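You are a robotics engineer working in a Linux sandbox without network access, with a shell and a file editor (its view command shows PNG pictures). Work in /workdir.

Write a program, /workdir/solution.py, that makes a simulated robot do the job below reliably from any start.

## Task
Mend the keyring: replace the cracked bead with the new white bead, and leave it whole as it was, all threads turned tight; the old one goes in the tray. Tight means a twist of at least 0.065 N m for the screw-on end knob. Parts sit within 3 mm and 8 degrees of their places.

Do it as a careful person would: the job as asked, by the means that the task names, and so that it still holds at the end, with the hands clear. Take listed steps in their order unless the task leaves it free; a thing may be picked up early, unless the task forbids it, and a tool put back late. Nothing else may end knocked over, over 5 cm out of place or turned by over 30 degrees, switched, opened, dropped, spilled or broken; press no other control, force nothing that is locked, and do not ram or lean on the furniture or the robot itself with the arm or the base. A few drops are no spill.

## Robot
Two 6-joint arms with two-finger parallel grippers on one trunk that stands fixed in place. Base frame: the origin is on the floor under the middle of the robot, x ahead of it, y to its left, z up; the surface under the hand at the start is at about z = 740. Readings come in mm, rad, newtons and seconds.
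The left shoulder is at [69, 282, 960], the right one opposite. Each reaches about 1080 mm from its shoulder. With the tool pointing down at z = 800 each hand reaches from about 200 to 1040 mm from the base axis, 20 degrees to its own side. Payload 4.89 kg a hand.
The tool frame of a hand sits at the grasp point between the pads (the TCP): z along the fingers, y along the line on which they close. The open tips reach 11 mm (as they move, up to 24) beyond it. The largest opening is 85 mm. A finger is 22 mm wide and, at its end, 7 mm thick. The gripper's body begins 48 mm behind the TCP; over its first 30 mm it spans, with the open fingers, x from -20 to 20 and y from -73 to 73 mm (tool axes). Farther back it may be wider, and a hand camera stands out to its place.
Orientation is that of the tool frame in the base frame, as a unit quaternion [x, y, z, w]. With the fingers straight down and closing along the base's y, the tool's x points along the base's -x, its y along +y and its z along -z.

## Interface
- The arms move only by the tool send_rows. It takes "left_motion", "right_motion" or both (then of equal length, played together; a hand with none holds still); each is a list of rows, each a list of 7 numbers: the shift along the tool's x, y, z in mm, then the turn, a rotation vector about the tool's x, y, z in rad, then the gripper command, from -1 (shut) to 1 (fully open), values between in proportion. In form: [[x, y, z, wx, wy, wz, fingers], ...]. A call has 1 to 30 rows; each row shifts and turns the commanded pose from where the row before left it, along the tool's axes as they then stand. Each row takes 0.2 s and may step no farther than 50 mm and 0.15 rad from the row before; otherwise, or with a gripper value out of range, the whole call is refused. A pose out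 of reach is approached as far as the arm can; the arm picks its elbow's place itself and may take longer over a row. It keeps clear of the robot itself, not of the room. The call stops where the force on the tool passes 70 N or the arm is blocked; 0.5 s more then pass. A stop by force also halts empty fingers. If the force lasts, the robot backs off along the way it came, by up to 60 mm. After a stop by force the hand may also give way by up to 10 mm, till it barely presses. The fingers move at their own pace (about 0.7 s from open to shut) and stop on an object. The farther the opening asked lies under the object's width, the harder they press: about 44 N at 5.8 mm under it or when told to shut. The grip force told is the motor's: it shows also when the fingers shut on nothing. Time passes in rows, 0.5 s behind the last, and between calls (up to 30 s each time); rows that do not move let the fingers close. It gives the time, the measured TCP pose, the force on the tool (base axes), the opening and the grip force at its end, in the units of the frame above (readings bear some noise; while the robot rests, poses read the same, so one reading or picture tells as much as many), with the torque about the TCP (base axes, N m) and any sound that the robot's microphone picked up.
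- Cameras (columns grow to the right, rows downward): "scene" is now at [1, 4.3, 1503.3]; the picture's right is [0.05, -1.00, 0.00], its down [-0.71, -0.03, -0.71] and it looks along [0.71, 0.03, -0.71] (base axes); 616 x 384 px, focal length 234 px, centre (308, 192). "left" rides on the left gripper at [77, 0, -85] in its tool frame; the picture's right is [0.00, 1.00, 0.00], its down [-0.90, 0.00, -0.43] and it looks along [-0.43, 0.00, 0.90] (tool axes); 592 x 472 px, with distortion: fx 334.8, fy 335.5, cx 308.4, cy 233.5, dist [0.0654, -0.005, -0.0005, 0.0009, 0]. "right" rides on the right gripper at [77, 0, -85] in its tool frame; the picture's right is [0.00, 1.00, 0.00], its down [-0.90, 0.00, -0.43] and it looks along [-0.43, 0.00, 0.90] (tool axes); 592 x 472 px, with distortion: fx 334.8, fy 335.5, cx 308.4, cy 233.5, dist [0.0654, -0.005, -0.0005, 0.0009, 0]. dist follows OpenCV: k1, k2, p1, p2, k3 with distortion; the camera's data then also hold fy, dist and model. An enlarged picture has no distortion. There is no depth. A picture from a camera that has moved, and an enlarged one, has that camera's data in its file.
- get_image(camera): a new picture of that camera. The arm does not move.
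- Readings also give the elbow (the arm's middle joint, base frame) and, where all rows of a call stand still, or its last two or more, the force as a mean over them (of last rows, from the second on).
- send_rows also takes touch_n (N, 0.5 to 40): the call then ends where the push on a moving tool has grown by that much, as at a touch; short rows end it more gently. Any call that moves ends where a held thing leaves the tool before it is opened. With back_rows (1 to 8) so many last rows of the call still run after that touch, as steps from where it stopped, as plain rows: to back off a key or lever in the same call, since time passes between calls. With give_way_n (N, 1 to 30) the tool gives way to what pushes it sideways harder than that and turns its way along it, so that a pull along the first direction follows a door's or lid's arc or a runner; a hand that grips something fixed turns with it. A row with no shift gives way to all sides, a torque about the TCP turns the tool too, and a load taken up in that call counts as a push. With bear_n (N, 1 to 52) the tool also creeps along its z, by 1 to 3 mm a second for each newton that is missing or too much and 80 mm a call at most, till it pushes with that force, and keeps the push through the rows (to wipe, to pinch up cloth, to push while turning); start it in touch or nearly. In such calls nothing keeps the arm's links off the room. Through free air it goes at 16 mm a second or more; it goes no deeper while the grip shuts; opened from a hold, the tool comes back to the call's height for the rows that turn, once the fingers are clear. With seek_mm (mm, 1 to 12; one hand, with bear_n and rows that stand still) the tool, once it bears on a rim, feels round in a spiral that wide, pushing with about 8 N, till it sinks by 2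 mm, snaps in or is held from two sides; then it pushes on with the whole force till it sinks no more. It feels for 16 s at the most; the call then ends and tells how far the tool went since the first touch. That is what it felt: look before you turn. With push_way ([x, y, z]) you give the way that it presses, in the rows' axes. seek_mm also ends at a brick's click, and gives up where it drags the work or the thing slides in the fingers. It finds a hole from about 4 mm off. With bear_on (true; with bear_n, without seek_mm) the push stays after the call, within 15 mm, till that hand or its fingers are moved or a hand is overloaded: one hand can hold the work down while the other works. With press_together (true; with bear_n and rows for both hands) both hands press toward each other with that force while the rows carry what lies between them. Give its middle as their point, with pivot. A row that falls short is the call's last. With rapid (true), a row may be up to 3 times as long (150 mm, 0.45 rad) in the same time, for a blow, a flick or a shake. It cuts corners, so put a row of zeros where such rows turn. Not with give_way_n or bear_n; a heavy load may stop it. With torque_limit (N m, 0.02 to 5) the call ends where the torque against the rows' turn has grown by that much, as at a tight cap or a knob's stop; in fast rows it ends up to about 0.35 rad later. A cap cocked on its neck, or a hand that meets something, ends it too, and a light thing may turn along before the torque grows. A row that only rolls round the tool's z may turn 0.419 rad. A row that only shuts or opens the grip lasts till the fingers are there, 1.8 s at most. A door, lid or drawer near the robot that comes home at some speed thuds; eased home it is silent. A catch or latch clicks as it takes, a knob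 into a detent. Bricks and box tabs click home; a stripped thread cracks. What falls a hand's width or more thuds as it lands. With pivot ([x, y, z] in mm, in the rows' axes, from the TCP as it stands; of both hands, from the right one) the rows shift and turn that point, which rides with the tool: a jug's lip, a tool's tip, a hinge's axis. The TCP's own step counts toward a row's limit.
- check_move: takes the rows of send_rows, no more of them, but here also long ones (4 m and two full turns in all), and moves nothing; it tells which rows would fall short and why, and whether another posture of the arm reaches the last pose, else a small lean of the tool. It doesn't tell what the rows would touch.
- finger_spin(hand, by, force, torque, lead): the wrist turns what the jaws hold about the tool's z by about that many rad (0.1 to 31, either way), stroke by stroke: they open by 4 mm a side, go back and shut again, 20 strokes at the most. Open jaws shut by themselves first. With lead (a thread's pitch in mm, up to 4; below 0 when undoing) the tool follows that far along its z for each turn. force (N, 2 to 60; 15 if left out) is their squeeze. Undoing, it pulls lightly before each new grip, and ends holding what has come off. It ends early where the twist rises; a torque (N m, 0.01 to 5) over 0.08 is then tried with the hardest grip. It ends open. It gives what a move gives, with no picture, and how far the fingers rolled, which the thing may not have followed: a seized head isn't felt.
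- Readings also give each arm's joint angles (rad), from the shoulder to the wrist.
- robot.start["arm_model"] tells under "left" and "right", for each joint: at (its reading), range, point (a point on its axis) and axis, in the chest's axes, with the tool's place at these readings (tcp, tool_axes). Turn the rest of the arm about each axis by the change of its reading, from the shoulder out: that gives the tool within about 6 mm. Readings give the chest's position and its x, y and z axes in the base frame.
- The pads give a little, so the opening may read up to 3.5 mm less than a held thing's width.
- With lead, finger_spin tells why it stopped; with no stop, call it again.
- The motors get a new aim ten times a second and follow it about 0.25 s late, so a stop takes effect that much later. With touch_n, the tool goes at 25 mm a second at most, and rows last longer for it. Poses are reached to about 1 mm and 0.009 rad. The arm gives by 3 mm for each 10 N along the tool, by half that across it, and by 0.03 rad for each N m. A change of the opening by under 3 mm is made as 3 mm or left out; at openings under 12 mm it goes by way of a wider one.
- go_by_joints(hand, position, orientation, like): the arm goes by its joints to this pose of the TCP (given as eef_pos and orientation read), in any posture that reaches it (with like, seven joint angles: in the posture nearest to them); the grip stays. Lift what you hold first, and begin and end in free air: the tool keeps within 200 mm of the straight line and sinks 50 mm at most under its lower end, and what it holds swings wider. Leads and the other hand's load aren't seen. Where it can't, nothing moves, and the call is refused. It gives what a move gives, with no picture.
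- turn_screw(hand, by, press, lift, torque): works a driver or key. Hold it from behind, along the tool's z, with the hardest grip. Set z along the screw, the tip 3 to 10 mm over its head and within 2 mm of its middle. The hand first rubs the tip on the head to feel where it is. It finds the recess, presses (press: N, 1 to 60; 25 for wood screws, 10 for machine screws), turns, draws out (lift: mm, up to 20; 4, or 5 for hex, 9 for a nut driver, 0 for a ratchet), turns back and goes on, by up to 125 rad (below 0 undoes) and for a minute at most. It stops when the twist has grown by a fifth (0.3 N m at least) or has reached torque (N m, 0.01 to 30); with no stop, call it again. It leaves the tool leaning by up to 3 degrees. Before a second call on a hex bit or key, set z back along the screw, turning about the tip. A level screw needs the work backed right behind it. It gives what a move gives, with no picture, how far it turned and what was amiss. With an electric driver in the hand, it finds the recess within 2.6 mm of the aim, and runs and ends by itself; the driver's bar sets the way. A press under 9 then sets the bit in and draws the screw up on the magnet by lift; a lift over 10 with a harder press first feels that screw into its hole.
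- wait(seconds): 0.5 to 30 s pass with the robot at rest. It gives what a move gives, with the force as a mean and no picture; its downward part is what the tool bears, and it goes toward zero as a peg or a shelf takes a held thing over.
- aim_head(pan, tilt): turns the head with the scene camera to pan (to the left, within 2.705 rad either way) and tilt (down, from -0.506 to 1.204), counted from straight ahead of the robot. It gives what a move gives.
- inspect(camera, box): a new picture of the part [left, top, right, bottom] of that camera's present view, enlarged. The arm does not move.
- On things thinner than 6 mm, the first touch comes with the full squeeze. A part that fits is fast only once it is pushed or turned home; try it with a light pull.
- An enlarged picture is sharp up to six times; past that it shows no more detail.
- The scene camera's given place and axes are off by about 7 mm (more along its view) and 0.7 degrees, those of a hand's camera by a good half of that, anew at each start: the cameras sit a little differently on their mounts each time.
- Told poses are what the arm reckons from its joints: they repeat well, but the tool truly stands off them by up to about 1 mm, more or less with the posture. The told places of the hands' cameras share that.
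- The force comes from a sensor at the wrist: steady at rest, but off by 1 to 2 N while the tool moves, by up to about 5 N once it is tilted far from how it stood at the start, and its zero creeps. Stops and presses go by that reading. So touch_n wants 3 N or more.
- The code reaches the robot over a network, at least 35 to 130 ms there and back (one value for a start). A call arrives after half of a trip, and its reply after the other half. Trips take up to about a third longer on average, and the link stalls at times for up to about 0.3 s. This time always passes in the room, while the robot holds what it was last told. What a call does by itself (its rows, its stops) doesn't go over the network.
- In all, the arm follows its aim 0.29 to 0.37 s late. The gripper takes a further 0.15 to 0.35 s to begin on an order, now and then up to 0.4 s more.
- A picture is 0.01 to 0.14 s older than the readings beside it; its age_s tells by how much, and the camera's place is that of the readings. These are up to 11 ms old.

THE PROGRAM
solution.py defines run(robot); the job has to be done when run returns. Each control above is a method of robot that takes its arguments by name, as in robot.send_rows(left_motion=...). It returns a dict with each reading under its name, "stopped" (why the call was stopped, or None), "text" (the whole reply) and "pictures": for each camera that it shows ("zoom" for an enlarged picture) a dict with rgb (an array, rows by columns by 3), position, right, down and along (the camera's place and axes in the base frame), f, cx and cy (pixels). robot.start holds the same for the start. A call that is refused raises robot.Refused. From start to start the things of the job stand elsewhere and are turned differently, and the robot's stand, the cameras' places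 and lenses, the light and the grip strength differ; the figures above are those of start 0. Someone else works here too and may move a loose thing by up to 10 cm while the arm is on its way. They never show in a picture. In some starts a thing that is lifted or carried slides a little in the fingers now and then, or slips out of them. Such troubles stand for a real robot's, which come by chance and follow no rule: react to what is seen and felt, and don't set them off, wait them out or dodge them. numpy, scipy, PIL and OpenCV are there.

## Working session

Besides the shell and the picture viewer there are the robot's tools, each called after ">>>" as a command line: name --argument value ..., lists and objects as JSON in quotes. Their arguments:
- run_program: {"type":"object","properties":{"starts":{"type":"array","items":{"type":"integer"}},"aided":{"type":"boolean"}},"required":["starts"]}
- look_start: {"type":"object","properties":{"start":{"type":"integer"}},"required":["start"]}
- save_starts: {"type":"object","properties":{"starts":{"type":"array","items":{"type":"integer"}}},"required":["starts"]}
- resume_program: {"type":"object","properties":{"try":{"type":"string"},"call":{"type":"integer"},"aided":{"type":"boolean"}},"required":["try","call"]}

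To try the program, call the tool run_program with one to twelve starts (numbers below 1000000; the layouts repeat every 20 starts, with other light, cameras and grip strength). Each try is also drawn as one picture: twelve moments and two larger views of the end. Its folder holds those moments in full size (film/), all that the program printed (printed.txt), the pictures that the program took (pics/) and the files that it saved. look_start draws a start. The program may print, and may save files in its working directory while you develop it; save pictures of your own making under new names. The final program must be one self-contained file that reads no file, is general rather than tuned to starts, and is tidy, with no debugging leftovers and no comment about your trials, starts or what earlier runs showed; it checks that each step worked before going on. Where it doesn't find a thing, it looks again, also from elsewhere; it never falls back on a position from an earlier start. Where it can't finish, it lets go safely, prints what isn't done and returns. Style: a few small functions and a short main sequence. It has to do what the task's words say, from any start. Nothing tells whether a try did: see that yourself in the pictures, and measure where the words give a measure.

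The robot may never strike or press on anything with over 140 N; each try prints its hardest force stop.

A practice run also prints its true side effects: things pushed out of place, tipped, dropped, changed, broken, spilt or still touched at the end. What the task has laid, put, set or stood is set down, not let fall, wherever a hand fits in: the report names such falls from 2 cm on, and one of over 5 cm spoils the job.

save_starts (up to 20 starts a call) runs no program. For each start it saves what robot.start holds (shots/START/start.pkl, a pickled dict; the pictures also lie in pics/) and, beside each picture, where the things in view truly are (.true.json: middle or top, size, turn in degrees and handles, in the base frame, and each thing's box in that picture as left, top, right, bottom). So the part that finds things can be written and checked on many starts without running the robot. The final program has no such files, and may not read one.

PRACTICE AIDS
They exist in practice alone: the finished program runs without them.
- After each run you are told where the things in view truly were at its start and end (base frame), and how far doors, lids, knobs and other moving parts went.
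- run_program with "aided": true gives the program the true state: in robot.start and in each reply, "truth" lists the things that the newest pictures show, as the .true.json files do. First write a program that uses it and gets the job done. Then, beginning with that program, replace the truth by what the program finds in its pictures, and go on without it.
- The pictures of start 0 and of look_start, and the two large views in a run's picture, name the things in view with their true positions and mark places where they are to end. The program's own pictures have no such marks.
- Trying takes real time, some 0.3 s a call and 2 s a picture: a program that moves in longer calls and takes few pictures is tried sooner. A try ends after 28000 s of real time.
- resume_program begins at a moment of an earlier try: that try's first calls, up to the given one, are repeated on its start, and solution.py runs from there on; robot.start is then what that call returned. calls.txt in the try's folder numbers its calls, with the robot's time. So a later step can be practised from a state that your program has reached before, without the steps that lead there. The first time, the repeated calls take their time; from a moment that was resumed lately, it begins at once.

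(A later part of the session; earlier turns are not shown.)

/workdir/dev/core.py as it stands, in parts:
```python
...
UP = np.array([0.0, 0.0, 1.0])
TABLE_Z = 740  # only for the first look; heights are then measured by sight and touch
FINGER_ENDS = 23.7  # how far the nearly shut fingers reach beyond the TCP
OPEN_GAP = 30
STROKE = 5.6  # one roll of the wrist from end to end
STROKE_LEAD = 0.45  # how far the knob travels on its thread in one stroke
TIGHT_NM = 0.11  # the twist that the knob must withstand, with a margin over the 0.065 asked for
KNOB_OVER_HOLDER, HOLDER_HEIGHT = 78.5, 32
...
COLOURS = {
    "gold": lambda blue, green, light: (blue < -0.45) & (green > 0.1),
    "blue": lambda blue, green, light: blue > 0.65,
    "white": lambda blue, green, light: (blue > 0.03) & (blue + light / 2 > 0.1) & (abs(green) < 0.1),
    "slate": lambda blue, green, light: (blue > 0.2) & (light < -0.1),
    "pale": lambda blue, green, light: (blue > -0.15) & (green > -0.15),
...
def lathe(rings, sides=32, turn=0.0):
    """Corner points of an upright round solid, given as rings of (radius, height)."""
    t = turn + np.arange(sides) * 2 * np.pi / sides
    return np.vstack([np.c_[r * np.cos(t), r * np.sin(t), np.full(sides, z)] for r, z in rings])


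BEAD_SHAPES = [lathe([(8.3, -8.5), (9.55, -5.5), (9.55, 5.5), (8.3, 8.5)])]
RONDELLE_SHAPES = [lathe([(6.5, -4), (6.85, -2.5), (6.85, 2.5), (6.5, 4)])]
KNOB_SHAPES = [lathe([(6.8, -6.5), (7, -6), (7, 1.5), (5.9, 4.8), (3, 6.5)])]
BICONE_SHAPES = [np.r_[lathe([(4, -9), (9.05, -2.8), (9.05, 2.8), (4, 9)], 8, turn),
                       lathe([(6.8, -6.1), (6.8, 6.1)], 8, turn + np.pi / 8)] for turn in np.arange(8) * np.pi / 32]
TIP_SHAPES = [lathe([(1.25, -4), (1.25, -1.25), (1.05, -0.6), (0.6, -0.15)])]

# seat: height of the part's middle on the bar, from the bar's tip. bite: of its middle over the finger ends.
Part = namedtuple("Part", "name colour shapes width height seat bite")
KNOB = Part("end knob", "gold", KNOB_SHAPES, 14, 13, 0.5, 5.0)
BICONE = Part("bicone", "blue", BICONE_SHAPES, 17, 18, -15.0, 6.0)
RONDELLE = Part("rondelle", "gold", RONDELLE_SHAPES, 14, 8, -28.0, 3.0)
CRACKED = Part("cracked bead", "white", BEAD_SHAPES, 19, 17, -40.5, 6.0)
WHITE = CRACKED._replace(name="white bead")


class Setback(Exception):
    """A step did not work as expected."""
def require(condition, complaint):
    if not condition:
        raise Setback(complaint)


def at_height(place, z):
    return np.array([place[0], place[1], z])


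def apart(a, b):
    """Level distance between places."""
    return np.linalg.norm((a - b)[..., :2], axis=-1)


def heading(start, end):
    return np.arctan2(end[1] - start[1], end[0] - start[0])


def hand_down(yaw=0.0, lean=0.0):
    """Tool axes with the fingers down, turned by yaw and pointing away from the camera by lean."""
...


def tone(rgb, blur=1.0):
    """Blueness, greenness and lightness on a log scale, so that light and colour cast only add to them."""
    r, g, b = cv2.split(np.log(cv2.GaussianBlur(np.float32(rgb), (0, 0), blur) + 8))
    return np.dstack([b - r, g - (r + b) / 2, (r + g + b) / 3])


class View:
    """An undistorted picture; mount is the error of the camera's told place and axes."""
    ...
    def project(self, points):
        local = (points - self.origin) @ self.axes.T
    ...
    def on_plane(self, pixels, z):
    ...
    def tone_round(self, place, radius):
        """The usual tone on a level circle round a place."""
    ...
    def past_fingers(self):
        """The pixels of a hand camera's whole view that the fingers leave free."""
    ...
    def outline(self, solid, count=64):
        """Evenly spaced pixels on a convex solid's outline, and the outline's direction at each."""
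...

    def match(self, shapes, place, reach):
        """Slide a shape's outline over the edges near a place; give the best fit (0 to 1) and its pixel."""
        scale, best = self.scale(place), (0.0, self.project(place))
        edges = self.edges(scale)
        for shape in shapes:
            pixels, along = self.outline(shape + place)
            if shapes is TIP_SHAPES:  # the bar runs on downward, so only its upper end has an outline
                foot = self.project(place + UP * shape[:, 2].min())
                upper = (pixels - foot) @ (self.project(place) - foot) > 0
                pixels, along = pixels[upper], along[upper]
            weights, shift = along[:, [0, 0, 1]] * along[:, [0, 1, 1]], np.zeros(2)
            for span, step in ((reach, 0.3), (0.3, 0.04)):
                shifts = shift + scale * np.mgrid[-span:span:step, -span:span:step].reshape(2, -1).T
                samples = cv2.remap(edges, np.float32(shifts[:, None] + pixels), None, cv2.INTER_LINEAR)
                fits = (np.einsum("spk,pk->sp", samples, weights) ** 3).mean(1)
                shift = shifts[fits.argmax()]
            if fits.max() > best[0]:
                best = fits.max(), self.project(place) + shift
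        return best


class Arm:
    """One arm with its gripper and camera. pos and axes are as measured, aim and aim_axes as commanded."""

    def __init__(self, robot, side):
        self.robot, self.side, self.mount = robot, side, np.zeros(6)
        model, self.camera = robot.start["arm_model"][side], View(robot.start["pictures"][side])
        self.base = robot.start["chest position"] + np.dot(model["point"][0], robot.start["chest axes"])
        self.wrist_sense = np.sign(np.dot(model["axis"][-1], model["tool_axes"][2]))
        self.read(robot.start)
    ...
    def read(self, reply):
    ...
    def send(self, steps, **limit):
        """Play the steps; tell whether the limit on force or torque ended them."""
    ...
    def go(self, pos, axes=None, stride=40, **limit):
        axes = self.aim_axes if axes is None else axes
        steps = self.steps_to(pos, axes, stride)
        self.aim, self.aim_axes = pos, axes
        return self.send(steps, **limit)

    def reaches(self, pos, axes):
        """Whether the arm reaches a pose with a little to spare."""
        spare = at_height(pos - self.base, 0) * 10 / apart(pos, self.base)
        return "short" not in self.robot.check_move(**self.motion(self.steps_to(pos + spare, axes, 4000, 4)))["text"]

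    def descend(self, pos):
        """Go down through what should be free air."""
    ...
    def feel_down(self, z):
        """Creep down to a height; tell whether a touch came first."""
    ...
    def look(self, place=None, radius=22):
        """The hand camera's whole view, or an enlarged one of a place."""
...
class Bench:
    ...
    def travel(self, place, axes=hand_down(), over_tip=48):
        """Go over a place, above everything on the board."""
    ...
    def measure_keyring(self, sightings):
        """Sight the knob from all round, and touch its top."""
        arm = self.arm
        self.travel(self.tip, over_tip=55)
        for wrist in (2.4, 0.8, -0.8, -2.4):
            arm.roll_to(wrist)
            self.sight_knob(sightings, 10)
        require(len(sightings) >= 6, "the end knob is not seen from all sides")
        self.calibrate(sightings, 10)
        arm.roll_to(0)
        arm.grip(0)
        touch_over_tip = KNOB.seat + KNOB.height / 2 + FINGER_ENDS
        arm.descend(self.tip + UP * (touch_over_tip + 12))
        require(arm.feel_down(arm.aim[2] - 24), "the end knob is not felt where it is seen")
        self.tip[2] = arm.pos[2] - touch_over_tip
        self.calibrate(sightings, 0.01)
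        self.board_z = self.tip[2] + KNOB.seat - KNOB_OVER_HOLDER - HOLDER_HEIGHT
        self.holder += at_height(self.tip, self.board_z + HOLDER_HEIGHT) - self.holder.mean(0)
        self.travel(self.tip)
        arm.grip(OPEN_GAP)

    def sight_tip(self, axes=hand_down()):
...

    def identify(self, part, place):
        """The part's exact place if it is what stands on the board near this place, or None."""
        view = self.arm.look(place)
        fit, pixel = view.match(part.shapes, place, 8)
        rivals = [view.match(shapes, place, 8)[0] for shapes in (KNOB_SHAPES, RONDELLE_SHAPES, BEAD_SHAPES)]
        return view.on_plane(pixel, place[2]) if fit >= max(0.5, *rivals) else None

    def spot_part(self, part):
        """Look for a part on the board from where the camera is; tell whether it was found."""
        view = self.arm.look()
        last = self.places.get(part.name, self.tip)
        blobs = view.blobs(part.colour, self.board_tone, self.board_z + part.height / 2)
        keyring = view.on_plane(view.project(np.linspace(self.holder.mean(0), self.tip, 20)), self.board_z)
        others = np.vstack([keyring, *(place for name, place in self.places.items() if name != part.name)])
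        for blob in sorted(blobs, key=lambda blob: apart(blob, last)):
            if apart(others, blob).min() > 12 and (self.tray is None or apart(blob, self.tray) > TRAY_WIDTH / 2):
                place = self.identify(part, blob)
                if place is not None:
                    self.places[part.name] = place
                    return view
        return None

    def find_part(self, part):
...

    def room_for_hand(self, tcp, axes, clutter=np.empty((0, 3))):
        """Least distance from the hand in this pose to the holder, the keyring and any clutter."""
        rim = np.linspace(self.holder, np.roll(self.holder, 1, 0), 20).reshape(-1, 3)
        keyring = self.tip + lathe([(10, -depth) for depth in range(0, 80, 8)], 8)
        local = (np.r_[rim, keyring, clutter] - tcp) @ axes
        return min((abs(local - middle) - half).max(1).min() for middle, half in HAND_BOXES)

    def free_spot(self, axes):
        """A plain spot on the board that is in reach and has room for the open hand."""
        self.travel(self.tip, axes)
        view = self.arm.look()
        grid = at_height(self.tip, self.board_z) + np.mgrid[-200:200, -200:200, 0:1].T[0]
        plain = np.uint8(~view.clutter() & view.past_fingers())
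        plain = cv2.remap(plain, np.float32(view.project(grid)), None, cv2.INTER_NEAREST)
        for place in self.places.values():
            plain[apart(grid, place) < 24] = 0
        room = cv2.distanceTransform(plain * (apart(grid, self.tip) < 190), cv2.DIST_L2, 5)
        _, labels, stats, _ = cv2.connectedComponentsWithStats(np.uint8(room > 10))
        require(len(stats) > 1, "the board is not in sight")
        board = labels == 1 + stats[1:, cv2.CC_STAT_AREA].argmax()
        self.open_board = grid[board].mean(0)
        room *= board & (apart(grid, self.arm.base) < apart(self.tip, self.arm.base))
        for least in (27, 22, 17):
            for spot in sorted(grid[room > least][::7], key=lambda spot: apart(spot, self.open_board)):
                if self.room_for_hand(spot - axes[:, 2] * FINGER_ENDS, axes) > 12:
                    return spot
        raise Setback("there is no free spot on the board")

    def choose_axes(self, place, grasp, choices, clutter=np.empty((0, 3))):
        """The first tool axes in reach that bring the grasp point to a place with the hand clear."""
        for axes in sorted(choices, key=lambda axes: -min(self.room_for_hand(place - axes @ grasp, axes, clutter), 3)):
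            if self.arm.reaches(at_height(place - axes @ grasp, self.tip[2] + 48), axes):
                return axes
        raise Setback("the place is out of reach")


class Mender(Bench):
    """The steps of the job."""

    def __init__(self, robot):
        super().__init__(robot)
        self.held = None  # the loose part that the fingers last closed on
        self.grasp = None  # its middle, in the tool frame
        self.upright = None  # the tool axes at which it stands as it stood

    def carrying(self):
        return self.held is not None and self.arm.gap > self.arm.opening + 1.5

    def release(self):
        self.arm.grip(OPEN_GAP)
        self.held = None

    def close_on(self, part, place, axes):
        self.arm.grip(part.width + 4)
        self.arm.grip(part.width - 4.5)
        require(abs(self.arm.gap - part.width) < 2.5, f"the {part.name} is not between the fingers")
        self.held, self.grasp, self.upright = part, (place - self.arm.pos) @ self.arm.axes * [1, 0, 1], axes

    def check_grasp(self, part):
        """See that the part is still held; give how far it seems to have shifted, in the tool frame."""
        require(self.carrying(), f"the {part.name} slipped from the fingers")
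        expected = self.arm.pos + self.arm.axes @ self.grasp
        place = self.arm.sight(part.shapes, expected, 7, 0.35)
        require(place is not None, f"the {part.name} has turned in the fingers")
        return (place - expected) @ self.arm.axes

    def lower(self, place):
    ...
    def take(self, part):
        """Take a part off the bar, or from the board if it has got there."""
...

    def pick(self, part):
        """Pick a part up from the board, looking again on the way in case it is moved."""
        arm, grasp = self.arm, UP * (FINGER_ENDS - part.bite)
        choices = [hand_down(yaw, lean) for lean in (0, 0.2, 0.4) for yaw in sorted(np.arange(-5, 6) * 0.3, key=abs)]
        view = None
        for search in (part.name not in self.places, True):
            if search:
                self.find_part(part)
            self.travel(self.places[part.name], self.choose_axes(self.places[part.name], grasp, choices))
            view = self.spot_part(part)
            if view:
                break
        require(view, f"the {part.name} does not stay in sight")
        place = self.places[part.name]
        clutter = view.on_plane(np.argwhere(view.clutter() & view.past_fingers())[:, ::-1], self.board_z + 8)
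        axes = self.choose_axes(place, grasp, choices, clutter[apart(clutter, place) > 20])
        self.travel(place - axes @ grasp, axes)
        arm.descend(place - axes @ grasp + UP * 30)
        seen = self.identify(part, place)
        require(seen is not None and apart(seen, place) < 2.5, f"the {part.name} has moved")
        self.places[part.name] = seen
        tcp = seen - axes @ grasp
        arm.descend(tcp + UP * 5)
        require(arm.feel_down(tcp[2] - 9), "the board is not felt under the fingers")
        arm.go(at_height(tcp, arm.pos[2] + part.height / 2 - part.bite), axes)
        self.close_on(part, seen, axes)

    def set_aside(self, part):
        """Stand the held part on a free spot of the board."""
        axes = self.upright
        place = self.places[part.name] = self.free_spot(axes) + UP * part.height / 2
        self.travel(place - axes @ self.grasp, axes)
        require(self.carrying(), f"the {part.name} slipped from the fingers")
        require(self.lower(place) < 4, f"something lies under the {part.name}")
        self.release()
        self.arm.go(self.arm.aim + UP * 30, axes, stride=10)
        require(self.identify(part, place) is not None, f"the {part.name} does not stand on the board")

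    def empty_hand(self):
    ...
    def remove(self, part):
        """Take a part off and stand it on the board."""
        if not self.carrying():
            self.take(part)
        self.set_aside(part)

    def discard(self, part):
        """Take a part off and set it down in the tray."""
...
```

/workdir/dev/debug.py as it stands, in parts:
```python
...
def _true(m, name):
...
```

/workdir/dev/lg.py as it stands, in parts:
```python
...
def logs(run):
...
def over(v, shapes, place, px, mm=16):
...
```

```bash
cd /workdir && cp dev/core.py dev/core_v2.py && python - <<'EOF'
s=open('dev/core.py').read()
def rep(a,b,n=1):
    global s
    assert s.count(a)==n,(s.count(a),a)
    s=s.replace(a,b)
rep('''OPEN_GAP = 30
''','''OPEN_GAP = 30
MOST_LEAN = 1.08  # how far the hand can lean back, camera uppermost, with its fingers at the board
YAWS = sorted(np.arange(-5, 6) * 0.3, key=abs)
''')
rep('''BICONE_SHAPES = [np.r_[lathe([(4, -9), (9.05, -2.8), (9.05, 2.8), (4, 9)], 8, turn),
                       lathe([(6.8, -6.1), (6.8, 6.1)], 8, turn + np.pi / 8)] for turn in np.arange(8) * np.pi / 32]''',
'''BICONE_SHAPES = [np.r_[lathe([(4, -9), (9.05, -2.8), (9.05, 2.8), (4, 9)], 8, turn + np.pi / 8),
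                       lathe([(6.8, -6.1), (6.8, 6.1)], 8, turn)] for turn in np.arange(8) * np.pi / 32]''')
a=s.index('# seat: height'); b=s.index('WHITE = CRACKED')
s=s[:a]+'''# seat: height of the part's middle on the bar, from the bar's tip. bite: of its middle over the finger ends.
# tilts: the angles at which it can rest when it has tipped over.
Part = namedtuple("Part", "name colour shapes width height seat bite tilts")
KNOB = Part("end knob", "gold", KNOB_SHAPES, 14, 13, 0.5, 5.0, (1.57, -1.57))
BICONE = Part("bicone", "blue", BICONE_SHAPES, 17, 18, -15.0, 6.0, (1.57, 1.0, -1.0))
RONDELLE = Part("rondelle", "gold", RONDELLE_SHAPES, 14, 8, -28.0, 3.0, (1.57,))
CRACKED = Part("cracked bead", "white", BEAD_SHAPES, 19, 17, -40.5, 6.0, (1.57,))
'''+s[b:]
rep('''def tone(rgb''','''def resting_poses(part):
    """The ways a part can rest: (tilt, the hand's yaw that has its top toward the camera), and its shapes."""
    poses, shapes = [(0, 0)] * len(part.shapes), list(part.shapes)
    for tilt in part.tilts:
        for yaw in np.arange(-12, 12) * np.pi / 24:
            tipping = Rotation.from_euler("yz", [-tilt, yaw])
            shape = tipping.apply(part.shapes[0])
            poses.append((abs(tilt), heading(tipping.apply(UP), UP)))
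            shapes.append(shape - UP * (shape[:, 2].min() + part.height / 2))
    return poses, shapes


def tone(rgb''')
a=s.index('    def match(self'); b=s.index('class Arm')
s=s[:a]+'''    def slide(self, edges, shape, place, reach):
        """Slide a shape's outline over the edges near a place; give the best fit (0 to 1) and its pixel."""
        scale, middle, shift = self.scale(place), self.project(place), np.zeros(2)
        pixels, along = self.outline(shape + place)
        if shape is TIP_SHAPES[0]:  # the bar runs on downward, so only its upper end has an outline
            foot = self.project(place + UP * shape[:, 2].min())
            upper = (pixels - foot) @ (middle - foot) > 0
            pixels, along = pixels[upper], along[upper]
        weights = along[:, [0, 0, 1]] * along[:, [0, 1, 1]]
        for span, step in ((reach, 0.3), (0.3, 0.04)):
            shifts = shift + scale * np.mgrid[-span:span:step, -span:span:step].reshape(2, -1).T
            samples = cv2.remap(edges, np.float32(shifts[:, None] + pixels), None, cv2.INTER_LINEAR)
            fits = (np.einsum("spk,pk->sp", samples, weights) ** 3).mean(1)
            shift = shifts[fits.argmax()]
        return fits.max(), middle + shift

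    def match_each(self, shapes, place, reach):
        edges = self.edges(self.scale(place))
        fits, pixels = zip(*(self.slide(edges, shape, place, reach) for shape in shapes))
        return np.array(fits), pixels

    def match(self, shapes, place, reach):
        """Fit and pixel of whichever shape fits best."""
        fits, pixels = self.match_each(shapes, place, reach)
        return fits.max(), pixels[fits.argmax()]


'''+s[b:]
rep('''        self.aim, self.aim_axes = pos, axes
        return self.send(steps, **limit)
''','''        self.aim, self.aim_axes = pos, axes
        touched = self.send(steps, **limit)
        if np.linalg.norm(self.pos - self.aim) > 6:
            self.aim, self.aim_axes = self.pos, self.axes
            raise Setback("the arm fell short")
        return touched
''')
a=s.index('    def identify(self'); b=s.index('    def spot_part(self')
s=s[:a]+'''    def identify(self, part, place):
        """The part's exact place if its shape and colour show on the board near this place, or None."""
        view = self.arm.look(place)
        fit, pixel = view.match(resting_poses(part)[1], place, 8)
        rival = view.match(KNOB_SHAPES + RONDELLE_SHAPES + BEAD_SHAPES, place, 8)[0]
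        place = view.on_plane(pixel, place[2])
        coloured = COLOURS[part.colour](*view.tone_round(place, 5) - view.tone_round(place, 17))
        return place if coloured and fit >= max(0.5, rival) else None

'''+s[b:]
rep('''        self.travel(self.tip, axes)
        view = self.arm.look()
        grid''','''        self.travel(self.tip)
        view = self.arm.look()
        grid''')
rep('''        raise Setback("the place is out of reach")

''','''        raise Setback("the place is out of reach")

    def hover(self, part, grasp, choices, clutter=NO_CLUTTER):
        """Go over a loose part with the first tool axes that suit; give those axes."""
        axes = self.choose_axes(self.places[part.name], grasp, choices, clutter)
        self.travel(self.places[part.name] - axes @ grasp, axes)
        return axes

    def survey(self, part, grasp, choices):
        """Find a loose part anew, as it may have been moved; give the clutter round it."""
        for search in (part.name not in self.places, True):
            if search:
                self.find_part(part)
            self.hover(part, grasp, choices)
            view = self.spot_part(part)
            if view:
                clutter = view.on_plane(np.argwhere(view.clutter() & view.past_fingers())[:, ::-1], self.board_z + 8)
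                return clutter[apart(clutter, self.places[part.name]) > 20]
        raise Setback(f"the {part.name} does not stay in sight")

    def examine(self, part):
        """Come down close over a loose part; give the resting pose that fits both a high and a close view."""
        place, (poses, shapes) = self.places[part.name], resting_poses(part)
        high_fits = self.arm.look(place).match_each(shapes, place, 3)[0]
        self.arm.descend(at_height(self.arm.aim, place[2] + 48))
        view = self.arm.look(place)
        fits, pixels = view.match_each(shapes, place, 3)
        best = (fits + high_fits).argmax()
        require(fits[best] > 0.5, f"the {part.name} has moved")
        self.places[part.name] = view.on_plane(pixels[best], place[2])
        return poses[best]

''')
s=s.replace("clutter=np.empty((0, 3))","clutter=NO_CLUTTER")
rep('''TABLE_Z = 740''','''NO_CLUTTER = np.empty((0, 3))
TABLE_Z = 740''')
a=s.index('    def pick(self'); b=s.index('    def set_aside(self')
s=s[:a]+'''    def pick(self, part):
        """Pick a part up from the board, upright."""
        grasp = UP * (FINGER_ENDS - part.bite)
        choices = [hand_down(yaw, lean) for lean in (0, 0.2, 0.4) for yaw in YAWS]
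        for _ in range(5):
            clutter = self.survey(part, grasp, choices)
            axes = self.hover(part, grasp, choices, clutter)
            tilt, yaw = self.examine(part)
            if not tilt:
                return self.grab(part, grasp, axes)
            self.stand_up(part, tilt, yaw, clutter)
        raise Setback(f"the {part.name} does not stand up")

    def grab(self, part, grasp, axes):
        """Feel for the board beside a loose part, and close on the part with the finger ends just clear."""
        arm, place = self.arm, self.places[part.name]
        tcp = place - axes @ grasp
        arm.descend(tcp + UP * 7)
        require(arm.feel_down(tcp[2] - 9), "the board is not felt under the fingers")
        lowest = min((corner - grasp) @ axes[2] for corner in ([11, 0, FINGER_ENDS], [-11, 0, FINGER_ENDS]))
        arm.go(at_height(tcp, arm.pos[2] + max(0.7, part.height / 2 + lowest)), axes)
        self.close_on(part, place, axes)

    def stand_up(self, part, tilt, yaw, clutter):
        """Set a tipped part on its end; where the hand cannot take it so, only turn its top toward the robot."""
        grasp = np.array([-2.5, 0, FINGER_ENDS - 2.5])
        square = hand_down(yaw, tilt - MOST_LEAN)
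        turning = [hand_down(near, lean) for lean in (0, 0.2) for near in sorted(YAWS, key=lambda y: abs(y - yaw))]
        axes = self.hover(part, grasp, [square] * (abs(yaw) < 1.8) + turning, clutter)
        self.grab(part, grasp, axes)
        aside = heading(self.arm.base, self.tip) - 2  # this yaw leans the hand back to where the arm has room
        self.upright = hand_down(aside, -MOST_LEAN) if axes is square else hand_down()
        self.set_aside(part)

'''.replace("[square] * (abs(yaw) < 1.8) + turning","[square, *turning] if abs(yaw) < 1.8 else turning")+s[b:]
rep('''        require(self.identify(part, place) is not None, f"the {part.name} does not stand on the board")
''','')
rep('''            self.take(part)
        self.set_aside(part)
''','''            self.take(part)
        self.set_aside(part)
        require(self.identify(part, self.places[part.name]) is not None, f"the {part.name} is not on the board")
''')
open('dev/core.py','w').write(s)
EOF
cat > dev/inject.py <<'EOF'


# ---------------- fault injection: topple parked parts ----------------
def _topple(m, part, tilt, rng):
    grasp = np.array([-2.5, 0, FINGER_ENDS - 2.5])
    top = [hand_down(y) for y in YAWS]
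    clutter = m.survey(part, grasp, top); m.hover(part, grasp, top, clutter); m.examine(part)
    axes = m.hover(part, grasp, [hand_down(y + 0.39, tilt - MOST_LEAN) for y in (0, -0.785, .785, -1.57)], clutter)
    m.grab(part, grasp, axes)
    aside = heading(m.arm.base, m.tip) - 2
    m.upright = hand_down(aside, -MOST_LEAN); m.set_aside(part)
    clutter = m.survey(part, grasp, top)
    yaw = aside + np.pi
    axes = m.hover(part, grasp, [hand_down(yaw)], clutter); m.grab(part, grasp, axes)
    m.upright = hand_down(rng.choice([-1, 1]) * rng.uniform(0, 2.4)); m.set_aside(part)
_discard = Mender.discard
def _inject(m, part):
    _discard(m, part)
    if not hasattr(m, 'injected'):
        m.injected = True
        rng = np.random.default_rng(int(abs(m.arms[0].home.sum() * 10 + m.arms[0].camera.f * 10)))
        for part, tilt in ((BICONE, rng.choice([1.0, 1.0, 1.57])), ((KNOB, WHITE, RONDELLE)[rng.integers(3)], 1.57)):
            try: _topple(m, part, tilt, rng); print('The topple', part.name, tilt, _true(m, part.name))
            except Setback as e: print('The topple failed', e); m.empty_hand()
Mender.discard = _inject
EOF
cat dev/core.py dev/debug.py dev/inject.py > solution.py && python -c "import solution" && cat > dev/t_up.py <<'EOF'
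from t_tip import *
import time
N={'end knob':('screw',KNOB),'bicone':('large',BICONE),'rondelle':('gold',RONDELLE),'white bead':('white',WHITE)}
for d in sorted(glob.glob('/workdir/runs/01[12]_start*')):
    L=logs(d.split('/')[-1]); row=d.split('/')[-1]; t0=time.time()
    for e0,e in zip(L,L[1:]):
        t=e['tag'].split('/')
        if len(t)==3 and t[0].startswith('refit') and t[1].startswith('pick') and t[2].startswith('identify'):
            key,part=N[t[2].split(':')[1]]
            c=[np.array(x['centre']) for x in e['truth'] if x['name'].startswith(key) and 'centre' in x and x['centre'][2]<765]
            if not c: continue
            c=at_height(c[0],748+part.height/2)
            poses,shapes=resting_poses(part)
            f=sum(View(x['pic']).match_each(shapes,c,7)[0] for x in (e0,e))/2; n=len(part.shapes)
            row+=f"  {part.name[:4]} {f[:n].max():.2f}/{f[n:].max():.2f}"
    print(row, round(time.time()-t0,1))
EOF
python dev/t_up.py
```

```text
011_start0  whit 0.83/0.43  rond 0.88/0.56  bico 0.77/0.61  end  0.85/0.67 1.6
011_start1  whit 0.00/0.00  whit 0.75/0.41  rond 0.86/0.56  bico 0.72/0.55  end  0.82/0.64 1.6
011_start3  whit 0.82/0.43  rond 0.86/0.56  bico 0.76/0.60  end  0.77/0.60 1.2
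011_start6 0.0
012_start12  whit 0.85/0.44  rond 0.88/0.53  bico 0.70/0.55  end  0.84/0.58 1.4
012_start13  whit 0.78/0.41  rond 0.86/0.58  bico 0.62/0.52  end  0.82/0.60 1.2
012_start14  whit 0.81/0.42  rond 0.87/0.55  bico 0.73/0.59  end  0.83/0.58 1.2
012_start15 0.0
012_start16  whit 0.71/0.39  rond 0.00/0.00  rond 0.81/0.50  bico 0.67/0.55  end  0.79/0.55 1.5
012_start17  whit 0.84/0.42  rond 0.87/0.57  bico 0.72/0.59  end  0.85/0.59 1.2
012_start18  whit 0.58/0.32  rond 0.76/0.50  bico 0.59/0.48  end  0.67/0.50 1.1
012_start19  whit 0.45/0.35  rond 0.60/0.47  bico 0.39/0.34  end  0.54/0.43 1.1
012_start26  whit 0.64/0.37  rond 0.77/0.50  bico 0.56/0.47  end  0.73/0.52 1.2
012_start6  whit 0.46/0.35  rond 0.00/0.00  rond 0.68/0.53  bico 0.43/0.41  end  0.58/0.47 1.4
```

>>> run_program --starts '[20,24,32,33,34,35,41,46]' --aided true

```text
start 20: the program ran to its end; ended at 682 s after 534 calls; force stops 0; side effects: none; picture: runs/014_start20/film.png
truly, at the start (base frame, mm): keyring bar middle [752.0, 2.0, 805.0], turned 0.0 degrees; large blue bicone middle [752.0, 2.0, 792.0], turned 0.0 degrees; gold rondelle middle [752.0, 2.0, 805.0], turned 0.0 degrees; white bead middle [647.0, -73.0, 756.0], turned -19.0 degrees; gold rondelle middle [752.0, 2.0, 830.0], turned 0.0 degrees; large blue bicone middle [752.0, 2.0, 843.0], turned 0.0 degrees; screw-on end knob middle [752.0, 2.0, 858.0], turned 0.0 degrees; cracked bead middle [752.0, 2.0, 817.0], turned 0.0 degrees; tray top [902.0, -3.0, 752.0], turned 0.0 degrees; green bead middle [602.0, -58.0, 756.0], turned 0.0 degrees; yellow bead middle [577.0, -3.0, 756.0], turned 0.0 degrees; keyring leaflet middle [698.0, 271.0, 873.0], turned 1.0 degrees; mending board middle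 [752.0, -38.0, 747.0], turned 0.0 degrees; slotted keyring holder middle [752.0, 2.0, 764.0], turned 0.0 degrees
truly, at the end (base frame, mm): keyring bar middle [752.0, 2.0, 805.0], turned 1.0 degrees; large blue bicone middle [752.0, 3.0, 792.0], turned 1.0 degrees; white bead middle [752.0, 3.0, 817.0], turned -20.0 degrees; gold rondelle middle [958.0, -45.0, 754.0], turned -10.0 degrees; large blue bicone middle [674.0, -118.0, 756.0], turned 179.0 degrees; screw-on end knob middle [725.0, -99.0, 755.0], turned -139.0 degrees; cracked bead middle [902.0, -3.0, 760.0], turned 37.0 degrees; tray top [902.0, -3.0, 752.0], turned 0.0 degrees; green bead middle [602.0, -58.0, 756.0], turned 0.0 degrees; yellow bead middle [577.0, -3.0, 756.0], turned 0.0 degrees; slotted keyring holder middle [752.0, 2.0, 764.0], turned 0.0 degrees; mending board middle [752.0, -38.0, 747.0], turned 0.0 degrees; tray middle [902.0, -3.0, 758.0], turned 0.0 degrees; keyring leaflet middle [698.0, 271.0, 873.0], turned 1.0 degrees
.
The call 257 stopped in row 13 (right hand): the held thing left the tool; the commanded pose is now the measured one ['heard: thu
Trying again: stopped in row 13 (right hand): the held thing left the tool; the commanded pose is now the measured one.
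Trying again: the hand met something on its way down.
Trying again: the hand met something on its way down.
Trying again: the hand met something on its way down.
Trying again: the hand met something on its way down.
The job stops, as the hand met something on its way down. Not done: put on the rondelle, put on the bicone, put on the end knob, t

start 24: the program ran to its end; ended at 702 s after 420 calls; force stops 0; side effects: none; picture: runs/014_start24/film.png
truly, at the start (base frame, mm): keyring bar middle [802.0, 52.0, 805.0], turned 0.0 degrees; large blue bicone middle [802.0, 52.0, 792.0], turned 0.0 degrees; gold rondelle middle [802.0, 52.0, 805.0], turned 0.0 degrees; white bead middle [703.0, -52.0, 756.0], turned -115.0 degrees; gold rondelle middle [802.0, 52.0, 830.0], turned 0.0 degrees; large blue bicone middle [802.0, 52.0, 843.0], turned 0.0 degrees; cracked bead middle [802.0, 52.0, 817.0], turned 0.0 degrees; tray top [952.0, 47.0, 752.0], turned 0.0 degrees; keyring leaflet middle [750.0, 287.0, 873.0], turned -3.0 degrees; green bead middle [652.0, -8.0, 756.0], turned 0.0 degrees; yellow bead middle [627.0, 47.0, 756.0], turned 0.0 degrees; slotted keyring holder middle [802.0, 52.0, 764.0], turned 0.0 degrees; mending board middle [802.0, 12.0, 747.0], turned 0.0 degrees
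truly, at the end (base frame, mm): keyring bar middle [803.0, 52.0, 805.0], turned 2.0 degrees; large blue bicone middle [802.0, 52.0, 792.0], turned 2.0 degrees; gold rondelle middle [802.0, 53.0, 805.0], turned 2.0 degrees; white bead middle [802.0, 52.0, 817.0], turned -113.0 degrees; gold rondelle middle [802.0, 52.0, 830.0], turned 2.0 degrees; large blue bicone middle [741.0, -87.0, 756.0], turned -79.0 degrees; screw-on end knob middle [775.0, -46.0, 755.0], turned 174.0 degrees; cracked bead middle [955.0, 49.0, 760.0], turned 41.0 degrees; tray top [952.0, 47.0, 752.0], turned 0.0 degrees; green bead middle [652.0, -8.0, 756.0], turned 0.0 degrees; yellow bead middle [627.0, 47.0, 756.0], turned 0.0 degrees; slotted keyring holder middle [802.0, 52.0, 764.0], turned 0.0 degrees; mending board middle [802.0, 12.0, 747.0], turned 0.0 degrees; keyring leaflet middle [750.0, 287.0, 873.0], turned -3.0 degrees; tray middle [952.0, 47.0, 758.0], turned 0.0 degrees
The topple bicone 1.0 TRUE [741.0, -87.0, 756.0] yaw -79.0 tilt 55
The topple end knob 1.57 TRUE [775.0, -46.0, 755.0] yaw 174.0 tilt 90
Trying again: the board is not felt under the fingers.
Trying again: the board is not felt under the fingers.
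Trying again: the board is not felt under the fingers.
Trying again: the board is not felt under the fingers.
The job stops, as the board is not felt under the fingers. Not done: put on the bicone, put on the end knob, tighten the end knob.

start 32: the program ran to its end; ended at 912 s after 522 calls; force stops 0; side effects: none; picture: runs/014_start32/film.png
truly, at the start (base frame, mm): keyring bar middle [752.0, 2.0, 805.0], turned 0.0 degrees; large blue bicone middle [752.0, 2.0, 792.0], turned 0.0 degrees; gold rondelle middle [752.0, 2.0, 805.0], turned 0.0 degrees; white bead middle [555.0, -40.0, 756.0], turned 86.0 degrees; gold rondelle middle [752.0, 2.0, 830.0], turned 0.0 degrees; large blue bicone middle [752.0, 2.0, 843.0], turned 0.0 degrees; screw-on end knob middle [752.0, 2.0, 858.0], turned 0.0 degrees; cracked bead middle [752.0, 2.0, 817.0], turned 0.0 degrees; tray top [902.0, -3.0, 752.0], turned 0.0 degrees; keyring leaflet middle [824.0, 248.0, 873.0], turned 8.0 degrees; yellow bead middle [577.0, -3.0, 756.0], turned 0.0 degrees; green bead middle [602.0, -58.0, 756.0], turned 0.0 degrees; slotted keyring holder middle [752.0, 2.0, 764.0], turned 0.0 degrees
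truly, at the end (base frame, mm): keyring bar middle [751.0, 2.0, 805.0], turned 1.0 degrees; large blue bicone middle [751.0, 2.0, 792.0], turned 1.0 degrees; gold rondelle middle [751.0, 2.0, 805.0], turned 1.0 degrees; white bead middle [751.0, 2.0, 817.0], turned 85.0 degrees; gold rondelle middle [751.0, 2.0, 830.0], turned 2.0 degrees; large blue bicone middle [751.0, 2.0, 843.0], turned 68.0 degrees; screw-on end knob middle [751.0, 2.0, 858.0], turned -103.0 degrees; cracked bead middle [899.0, -4.0, 760.0], turned 37.0 degrees; tray top [902.0, -3.0, 752.0], turned 0.0 degrees; green bead middle [602.0, -58.0, 756.0], turned 0.0 degrees; yellow bead middle [577.0, -3.0, 756.0], turned 0.0 degrees; slotted keyring holder middle [752.0, 2.0, 764.0], turned 0.0 degrees; mending board middle [752.0, -38.0, 747.0], turned 0.0 degrees; tray middle [902.0, -3.0, 758.0], turned 0.0 degrees; keyring leaflet middle [824.0, 248.0, 873.0], turned 8.0 degrees
The topple failed the board is not felt under the fingers
The topple end knob 1.57 TRUE [799.0, -115.0, 755.0] yaw -3.0 tilt 90
The keyring is mended and the cracked bead is in the tray.

start 33: the program ran to its end; ended at 703 s after 405 calls; force stops 0; side effects: none; picture: runs/014_start33/film.png
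truly, at the start (base frame, mm): keyring bar middle [752.0, 2.0, 805.0], turned 0.0 degrees; large blue bicone middle [752.0, 2.0, 792.0], turned 0.0 degrees; gold rondelle middle [752.0, 2.0, 805.0], turned 0.0 degrees; white bead middle [644.0, -22.0, 756.0], turned -143.0 degrees; cracked bead middle [752.0, 2.0, 817.0], turned 0.0 degrees; tray top [902.0, -3.0, 752.0], turned 0.0 degrees; keyring leaflet middle [795.0, 235.0, 873.0], turned 1.0 degrees; green bead middle [602.0, -58.0, 756.0], turned 0.0 degrees; yellow bead middle [577.0, -3.0, 756.0], turned 0.0 degrees; slotted keyring holder middle [752.0, 2.0, 764.0], turned 0.0 degrees; mending board middle [752.0, -38.0, 747.0], turned 0.0 degrees
truly, at the end (base frame, mm): keyring bar middle [752.0, 2.0, 805.0], turned 2.0 degrees; large blue bicone middle [752.0, 2.0, 792.0], turned 2.0 degrees; gold rondelle middle [752.0, 2.0, 805.0], turned 2.0 degrees; white bead middle [753.0, 2.0, 817.0], turned 112.0 degrees; gold rondelle middle [752.0, 3.0, 830.0], turned 2.0 degrees; large blue bicone middle [779.0, -97.0, 756.0], turned 28.0 degrees; screw-on end knob middle [727.0, -100.0, 755.0], turned -140.0 degrees; cracked bead middle [901.0, -4.0, 760.0], turned 14.0 degrees; tray top [902.0, -3.0, 752.0], turned 0.0 degrees; green bead middle [602.0, -58.0, 756.0], turned 0.0 degrees; yellow bead middle [577.0, -3.0, 756.0], turned 0.0 degrees; slotted keyring holder middle [752.0, 2.0, 764.0], turned 0.0 degrees; mending board middle [752.0, -38.0, 747.0], turned 0.0 degrees; tray middle [902.0, -3.0, 758.0], turned 0.0 degrees; keyring leaflet middle [795.0, 235.0, 873.0], turned 1.0 degrees
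ilt 55
The call 234 stopped in row 9 (right hand): the held thing left the tool; the commanded pose is now the measured one []
The topple failed stopped in row 9 (right hand): the held thing left the tool; the commanded pose is now the measured one
Trying again: the board is not felt under the fingers.
Trying again: the board is not felt under the fingers.
Trying again: the board is not felt under the fingers.
Trying again: the board is not felt under the fingers.
The job stops, as the board is not felt under the fingers. Not done: put on the bicone, put on the end knob, tighten the end knob.

start 34: the program ran to its end; ended at 1005 s after 571 calls; force stops 0; side effects: none; picture: runs/014_start34/film.png
truly, at the start (base frame, mm): white bead middle [706.0, -21.0, 756.0], turned 123.0 degrees; tray top [952.0, 47.0, 752.0], turned 0.0 degrees; keyring leaflet middle [759.0, 306.0, 873.0], turned -4.0 degrees; yellow bead middle [627.0, 47.0, 756.0], turned 0.0 degrees; green bead middle [652.0, -8.0, 756.0], turned 0.0 degrees; slotted keyring holder middle [802.0, 52.0, 764.0], turned 0.0 degrees
truly, at the end (base frame, mm): keyring bar middle [802.0, 52.0, 805.0], turned 0.0 degrees; large blue bicone middle [802.0, 52.0, 792.0], turned -1.0 degrees; gold rondelle middle [802.0, 52.0, 805.0], turned -1.0 degrees; white bead middle [802.0, 52.0, 817.0], turned 111.0 degrees; gold rondelle middle [801.0, 52.0, 830.0], turned -1.0 degrees; large blue bicone middle [801.0, 52.0, 843.0], turned 110.0 degrees; screw-on end knob middle [802.0, 52.0, 858.0], turned -164.0 degrees; cracked bead middle [954.0, 50.0, 760.0], turned 70.0 degrees; tray top [952.0, 47.0, 752.0], turned 0.0 degrees; green bead middle [652.0, -8.0, 756.0],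 turned 0.0 degrees; yellow bead middle [627.0, 47.0, 756.0], turned 0.0 degrees; slotted keyring holder middle [802.0, 52.0, 764.0], turned 0.0 degrees; mending board middle [802.0, 12.0, 747.0], turned 0.0 degrees; keyring leaflet middle [759.0, 306.0, 873.0], turned -4.0 degrees; tray middle [952.0, 47.0, 758.0], turned 0.0 degrees
The topple bicone 1.0 TRUE [728.0, -69.0, 756.0] yaw 77.0 tilt 55
The topple end knob 1.57 TRUE [759.0, -26.0, 755.0] yaw 130.0 tilt 90
The call 381 stopped in row 6 (right hand): the held thing left the tool; the commanded pose is now the measured one []
Trying again: stopped in row 6 (right hand): the held thing left the tool; the commanded pose is now the measured one.
The keyring is mended and the cracked bead is in the tray.

start 35: the program ran to its end; ended at 689 s after 371 calls; force stops 0; side effects: none; picture: runs/014_start35/film.png
truly, at the start (base frame, mm): keyring bar middle [752.0, 2.0, 805.0], turned 0.0 degrees; large blue bicone middle [752.0, 2.0, 792.0], turned 0.0 degrees; gold rondelle middle [752.0, 2.0, 805.0], turned 0.0 degrees; white bead middle [627.0, -3.0, 756.0], turned 0.0 degrees; gold rondelle middle [752.0, 2.0, 830.0], turned 0.0 degrees; large blue bicone middle [752.0, 2.0, 843.0], turned 0.0 degrees; screw-on end knob middle [752.0, 2.0, 858.0], turned 0.0 degrees; cracked bead middle [752.0, 2.0, 817.0], turned 0.0 degrees; tray top [902.0, -3.0, 752.0], turned 0.0 degrees; green bead middle [602.0, -58.0, 756.0], turned 0.0 degrees; keyring leaflet middle [735.0, 266.0, 873.0], turned -3.0 degrees; mending board middle [752.0, -38.0, 747.0], turned 0.0 degrees; slotted keyring holder middle [752.0, 2.0, 764.0], turned 0.0 degrees; yellow bead middle [577.0, -3.0, 756.0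], turned 0.0 degrees; tray middle [902.0, -3.0, 758.0], turned 0.0 degrees
truly, at the end (base frame, mm): keyring bar middle [753.0, 2.0, 805.0], turned 2.0 degrees; large blue bicone middle [753.0, 2.0, 792.0], turned 2.0 degrees; white bead middle [752.0, 2.0, 817.0], turned 0.0 degrees; gold rondelle middle [772.0, -119.0, 752.0], turned -150.0 degrees; large blue bicone middle [720.0, -104.0, 756.0], turned -139.0 degrees; screw-on end knob middle [682.0, -48.0, 755.0], turned -147.0 degrees; cracked bead middle [900.0, -5.0, 760.0], turned 36.0 degrees; tray top [902.0, -3.0, 752.0], turned 0.0 degrees; green bead middle [602.0, -58.0, 756.0], turned 0.0 degrees; yellow bead middle [577.0, -3.0, 756.0], turned 0.0 degrees; slotted keyring holder middle [752.0, 2.0, 764.0], turned 0.0 degrees; mending board middle [752.0, -38.0, 747.0], turned 0.0 degrees; tray middle [902.0, -3.0, 758.0], turned 0.0 degrees; keyring leaflet middle [735.0, 266.0, 873.0], turned -3.0 degrees
s under the rondelle.
The call 252 stopped in row 11 (right hand): the held thing left the tool; the commanded pose is now the measured one ['heard: thu
Trying again: stopped in row 11 (right hand): the held thing left the tool; the commanded pose is now the measured one.
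Trying again: something lies under the rondelle.
Trying again: something lies under the rondelle.
Trying again: something lies under the rondelle.
Trying again: something lies under the rondelle.
The job stops, as something lies under the rondelle. Not done: put on the rondelle, put on the bicone, put on the end knob, tighte

start 41: the program ran to its end; ended at 622 s after 465 calls; force stops 0; side effects: none; picture: runs/014_start41/film.png
truly, at the start (base frame, mm): keyring bar middle [802.0, 52.0, 805.0], turned 0.0 degrees; large blue bicone middle [802.0, 52.0, 792.0], turned 0.0 degrees; gold rondelle middle [802.0, 52.0, 805.0], turned 0.0 degrees; white bead middle [710.0, 4.0, 756.0], turned 135.0 degrees; gold rondelle middle [802.0, 52.0, 830.0], turned 0.0 degrees; large blue bicone middle [802.0, 52.0, 843.0], turned 0.0 degrees; screw-on end knob middle [802.0, 52.0, 858.0], turned 0.0 degrees; cracked bead middle [802.0, 52.0, 817.0], turned 0.0 degrees; tray top [952.0, 47.0, 752.0], turned 0.0 degrees; keyring leaflet middle [827.0, 298.0, 873.0], turned 4.0 degrees; green bead middle [652.0, -8.0, 756.0], turned 0.0 degrees; yellow bead middle [627.0, 47.0, 756.0], turned 0.0 degrees; slotted keyring holder middle [802.0, 52.0, 764.0], turned 0.0 degrees; mending board middle [802.0, 12.0, 747.0], turned 0.0 degrees
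truly, at the end (base frame, mm): keyring bar middle [803.0, 52.0, 805.0], turned 2.0 degrees; large blue bicone middle [803.0, 52.0, 792.0], turned 1.0 degrees; gold rondelle middle [803.0, 52.0, 805.0], turned 2.0 degrees; white bead middle [808.0, 102.0, 757.0], turned -76.0 degrees; gold rondelle middle [728.0, 53.0, 752.0], turned 2.0 degrees; large blue bicone middle [826.0, -61.0, 756.0], turned -107.0 degrees; screw-on end knob middle [776.0, -54.0, 755.0], turned -139.0 degrees; cracked bead middle [952.0, 43.0, 760.0], turned 23.0 degrees; tray top [952.0, 47.0, 752.0], turned 0.0 degrees; green bead middle [652.0, -8.0, 756.0], turned 0.0 degrees; yellow bead middle [627.0, 47.0, 756.0], turned 0.0 degrees; slotted keyring holder middle [802.0, 52.0, 764.0], turned 0.0 degrees; mending board middle [802.0, 12.0, 747.0], turned 0.0 degrees; tray middle [952.0, 47.0, 758.0], turned 0.0 degrees; keyring leaflet middle [827.0, 298.0, 873.0], turned 4.0 degrees
The topple bicone 1.0 TRUE [826.0, -61.0, 756.0] yaw -107.0 tilt 55
The topple white bead 1.57 TRUE [712.0, -55.0, 757.0] yaw -152.0 tilt 90
Trying again: the white bead has moved.
Trying again: the white bead is not between the fingers.
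Trying again: the white bead does not stay in sight.
Trying again: the white bead does not stay in sight.
The job stops, as the white bead does not stay in sight. Not done: put on the white bead, put on the rondelle, put on the bicone,

start 46: the program ran to its end; ended at 382 s after 265 calls; force stops 0; side effects: none; picture: runs/014_start46/film.png
truly, at the start (base frame, mm): keyring bar middle [852.0, 52.0, 805.0], turned 0.0 degrees; large blue bicone middle [852.0, 52.0, 792.0], turned 0.0 degrees; gold rondelle middle [852.0, 52.0, 805.0], turned 0.0 degrees; white bead middle [743.0, -26.0, 756.0], turned -47.0 degrees; gold rondelle middle [852.0, 52.0, 830.0], turned 0.0 degrees; large blue bicone middle [852.0, 52.0, 843.0], turned 0.0 degrees; screw-on end knob middle [852.0, 52.0, 858.0], turned 0.0 degrees; cracked bead middle [852.0, 52.0, 817.0], turned 0.0 degrees; tray top [1002.0, 47.0, 752.0], turned 0.0 degrees; keyring leaflet middle [892.0, 288.0, 873.0], turned 5.0 degrees; green bead middle [702.0, -8.0, 756.0], turned 0.0 degrees; yellow bead middle [677.0, 47.0, 756.0], turned 0.0 degrees; mending board middle [852.0, 12.0, 747.0], turned 0.0 degrees
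truly, at the end (base frame, mm): keyring bar middle [851.0, 52.0, 805.0], turned 1.0 degrees; large blue bicone middle [851.0, 52.0, 792.0], turned 1.0 degrees; gold rondelle middle [851.0, 52.0, 805.0], turned 1.0 degrees; white bead middle [743.0, -26.0, 756.0], turned -47.0 degrees; gold rondelle middle [762.0, -97.0, 752.0], turned 2.0 degrees; large blue bicone middle [767.0, -36.0, 756.0], turned -79.0 degrees; screw-on end knob middle [776.0, 40.0, 755.0], turned -100.0 degrees; cracked bead middle [1003.0, 51.0, 760.0], turned 29.0 degrees; tray top [1002.0, 47.0, 752.0], turned 0.0 degrees; yellow bead middle [677.0, 47.0, 756.0], turned 0.0 degrees; slotted keyring holder middle [852.0, 52.0, 764.0], turned 0.0 degrees; green bead middle [702.0, -8.0, 756.0], turned 0.0 degrees; keyring leaflet middle [892.0, 288.0, 873.0], turned 5.0 degrees; mending board middle [852.0, 12.0, 747.0], turned 0.0 degrees; tray middle [1002.0, 47.0, 758.0], turned 0.0 degrees
The topple failed the arm fell short
Trying again: the arm fell short.
Trying again: the arm fell short.
Trying again: the arm fell short.
Trying again: the arm fell short.
The job stops, as the arm fell short. Not done: put the cracked bead in the tray, put on the white bead, put on the rondelle, put
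```

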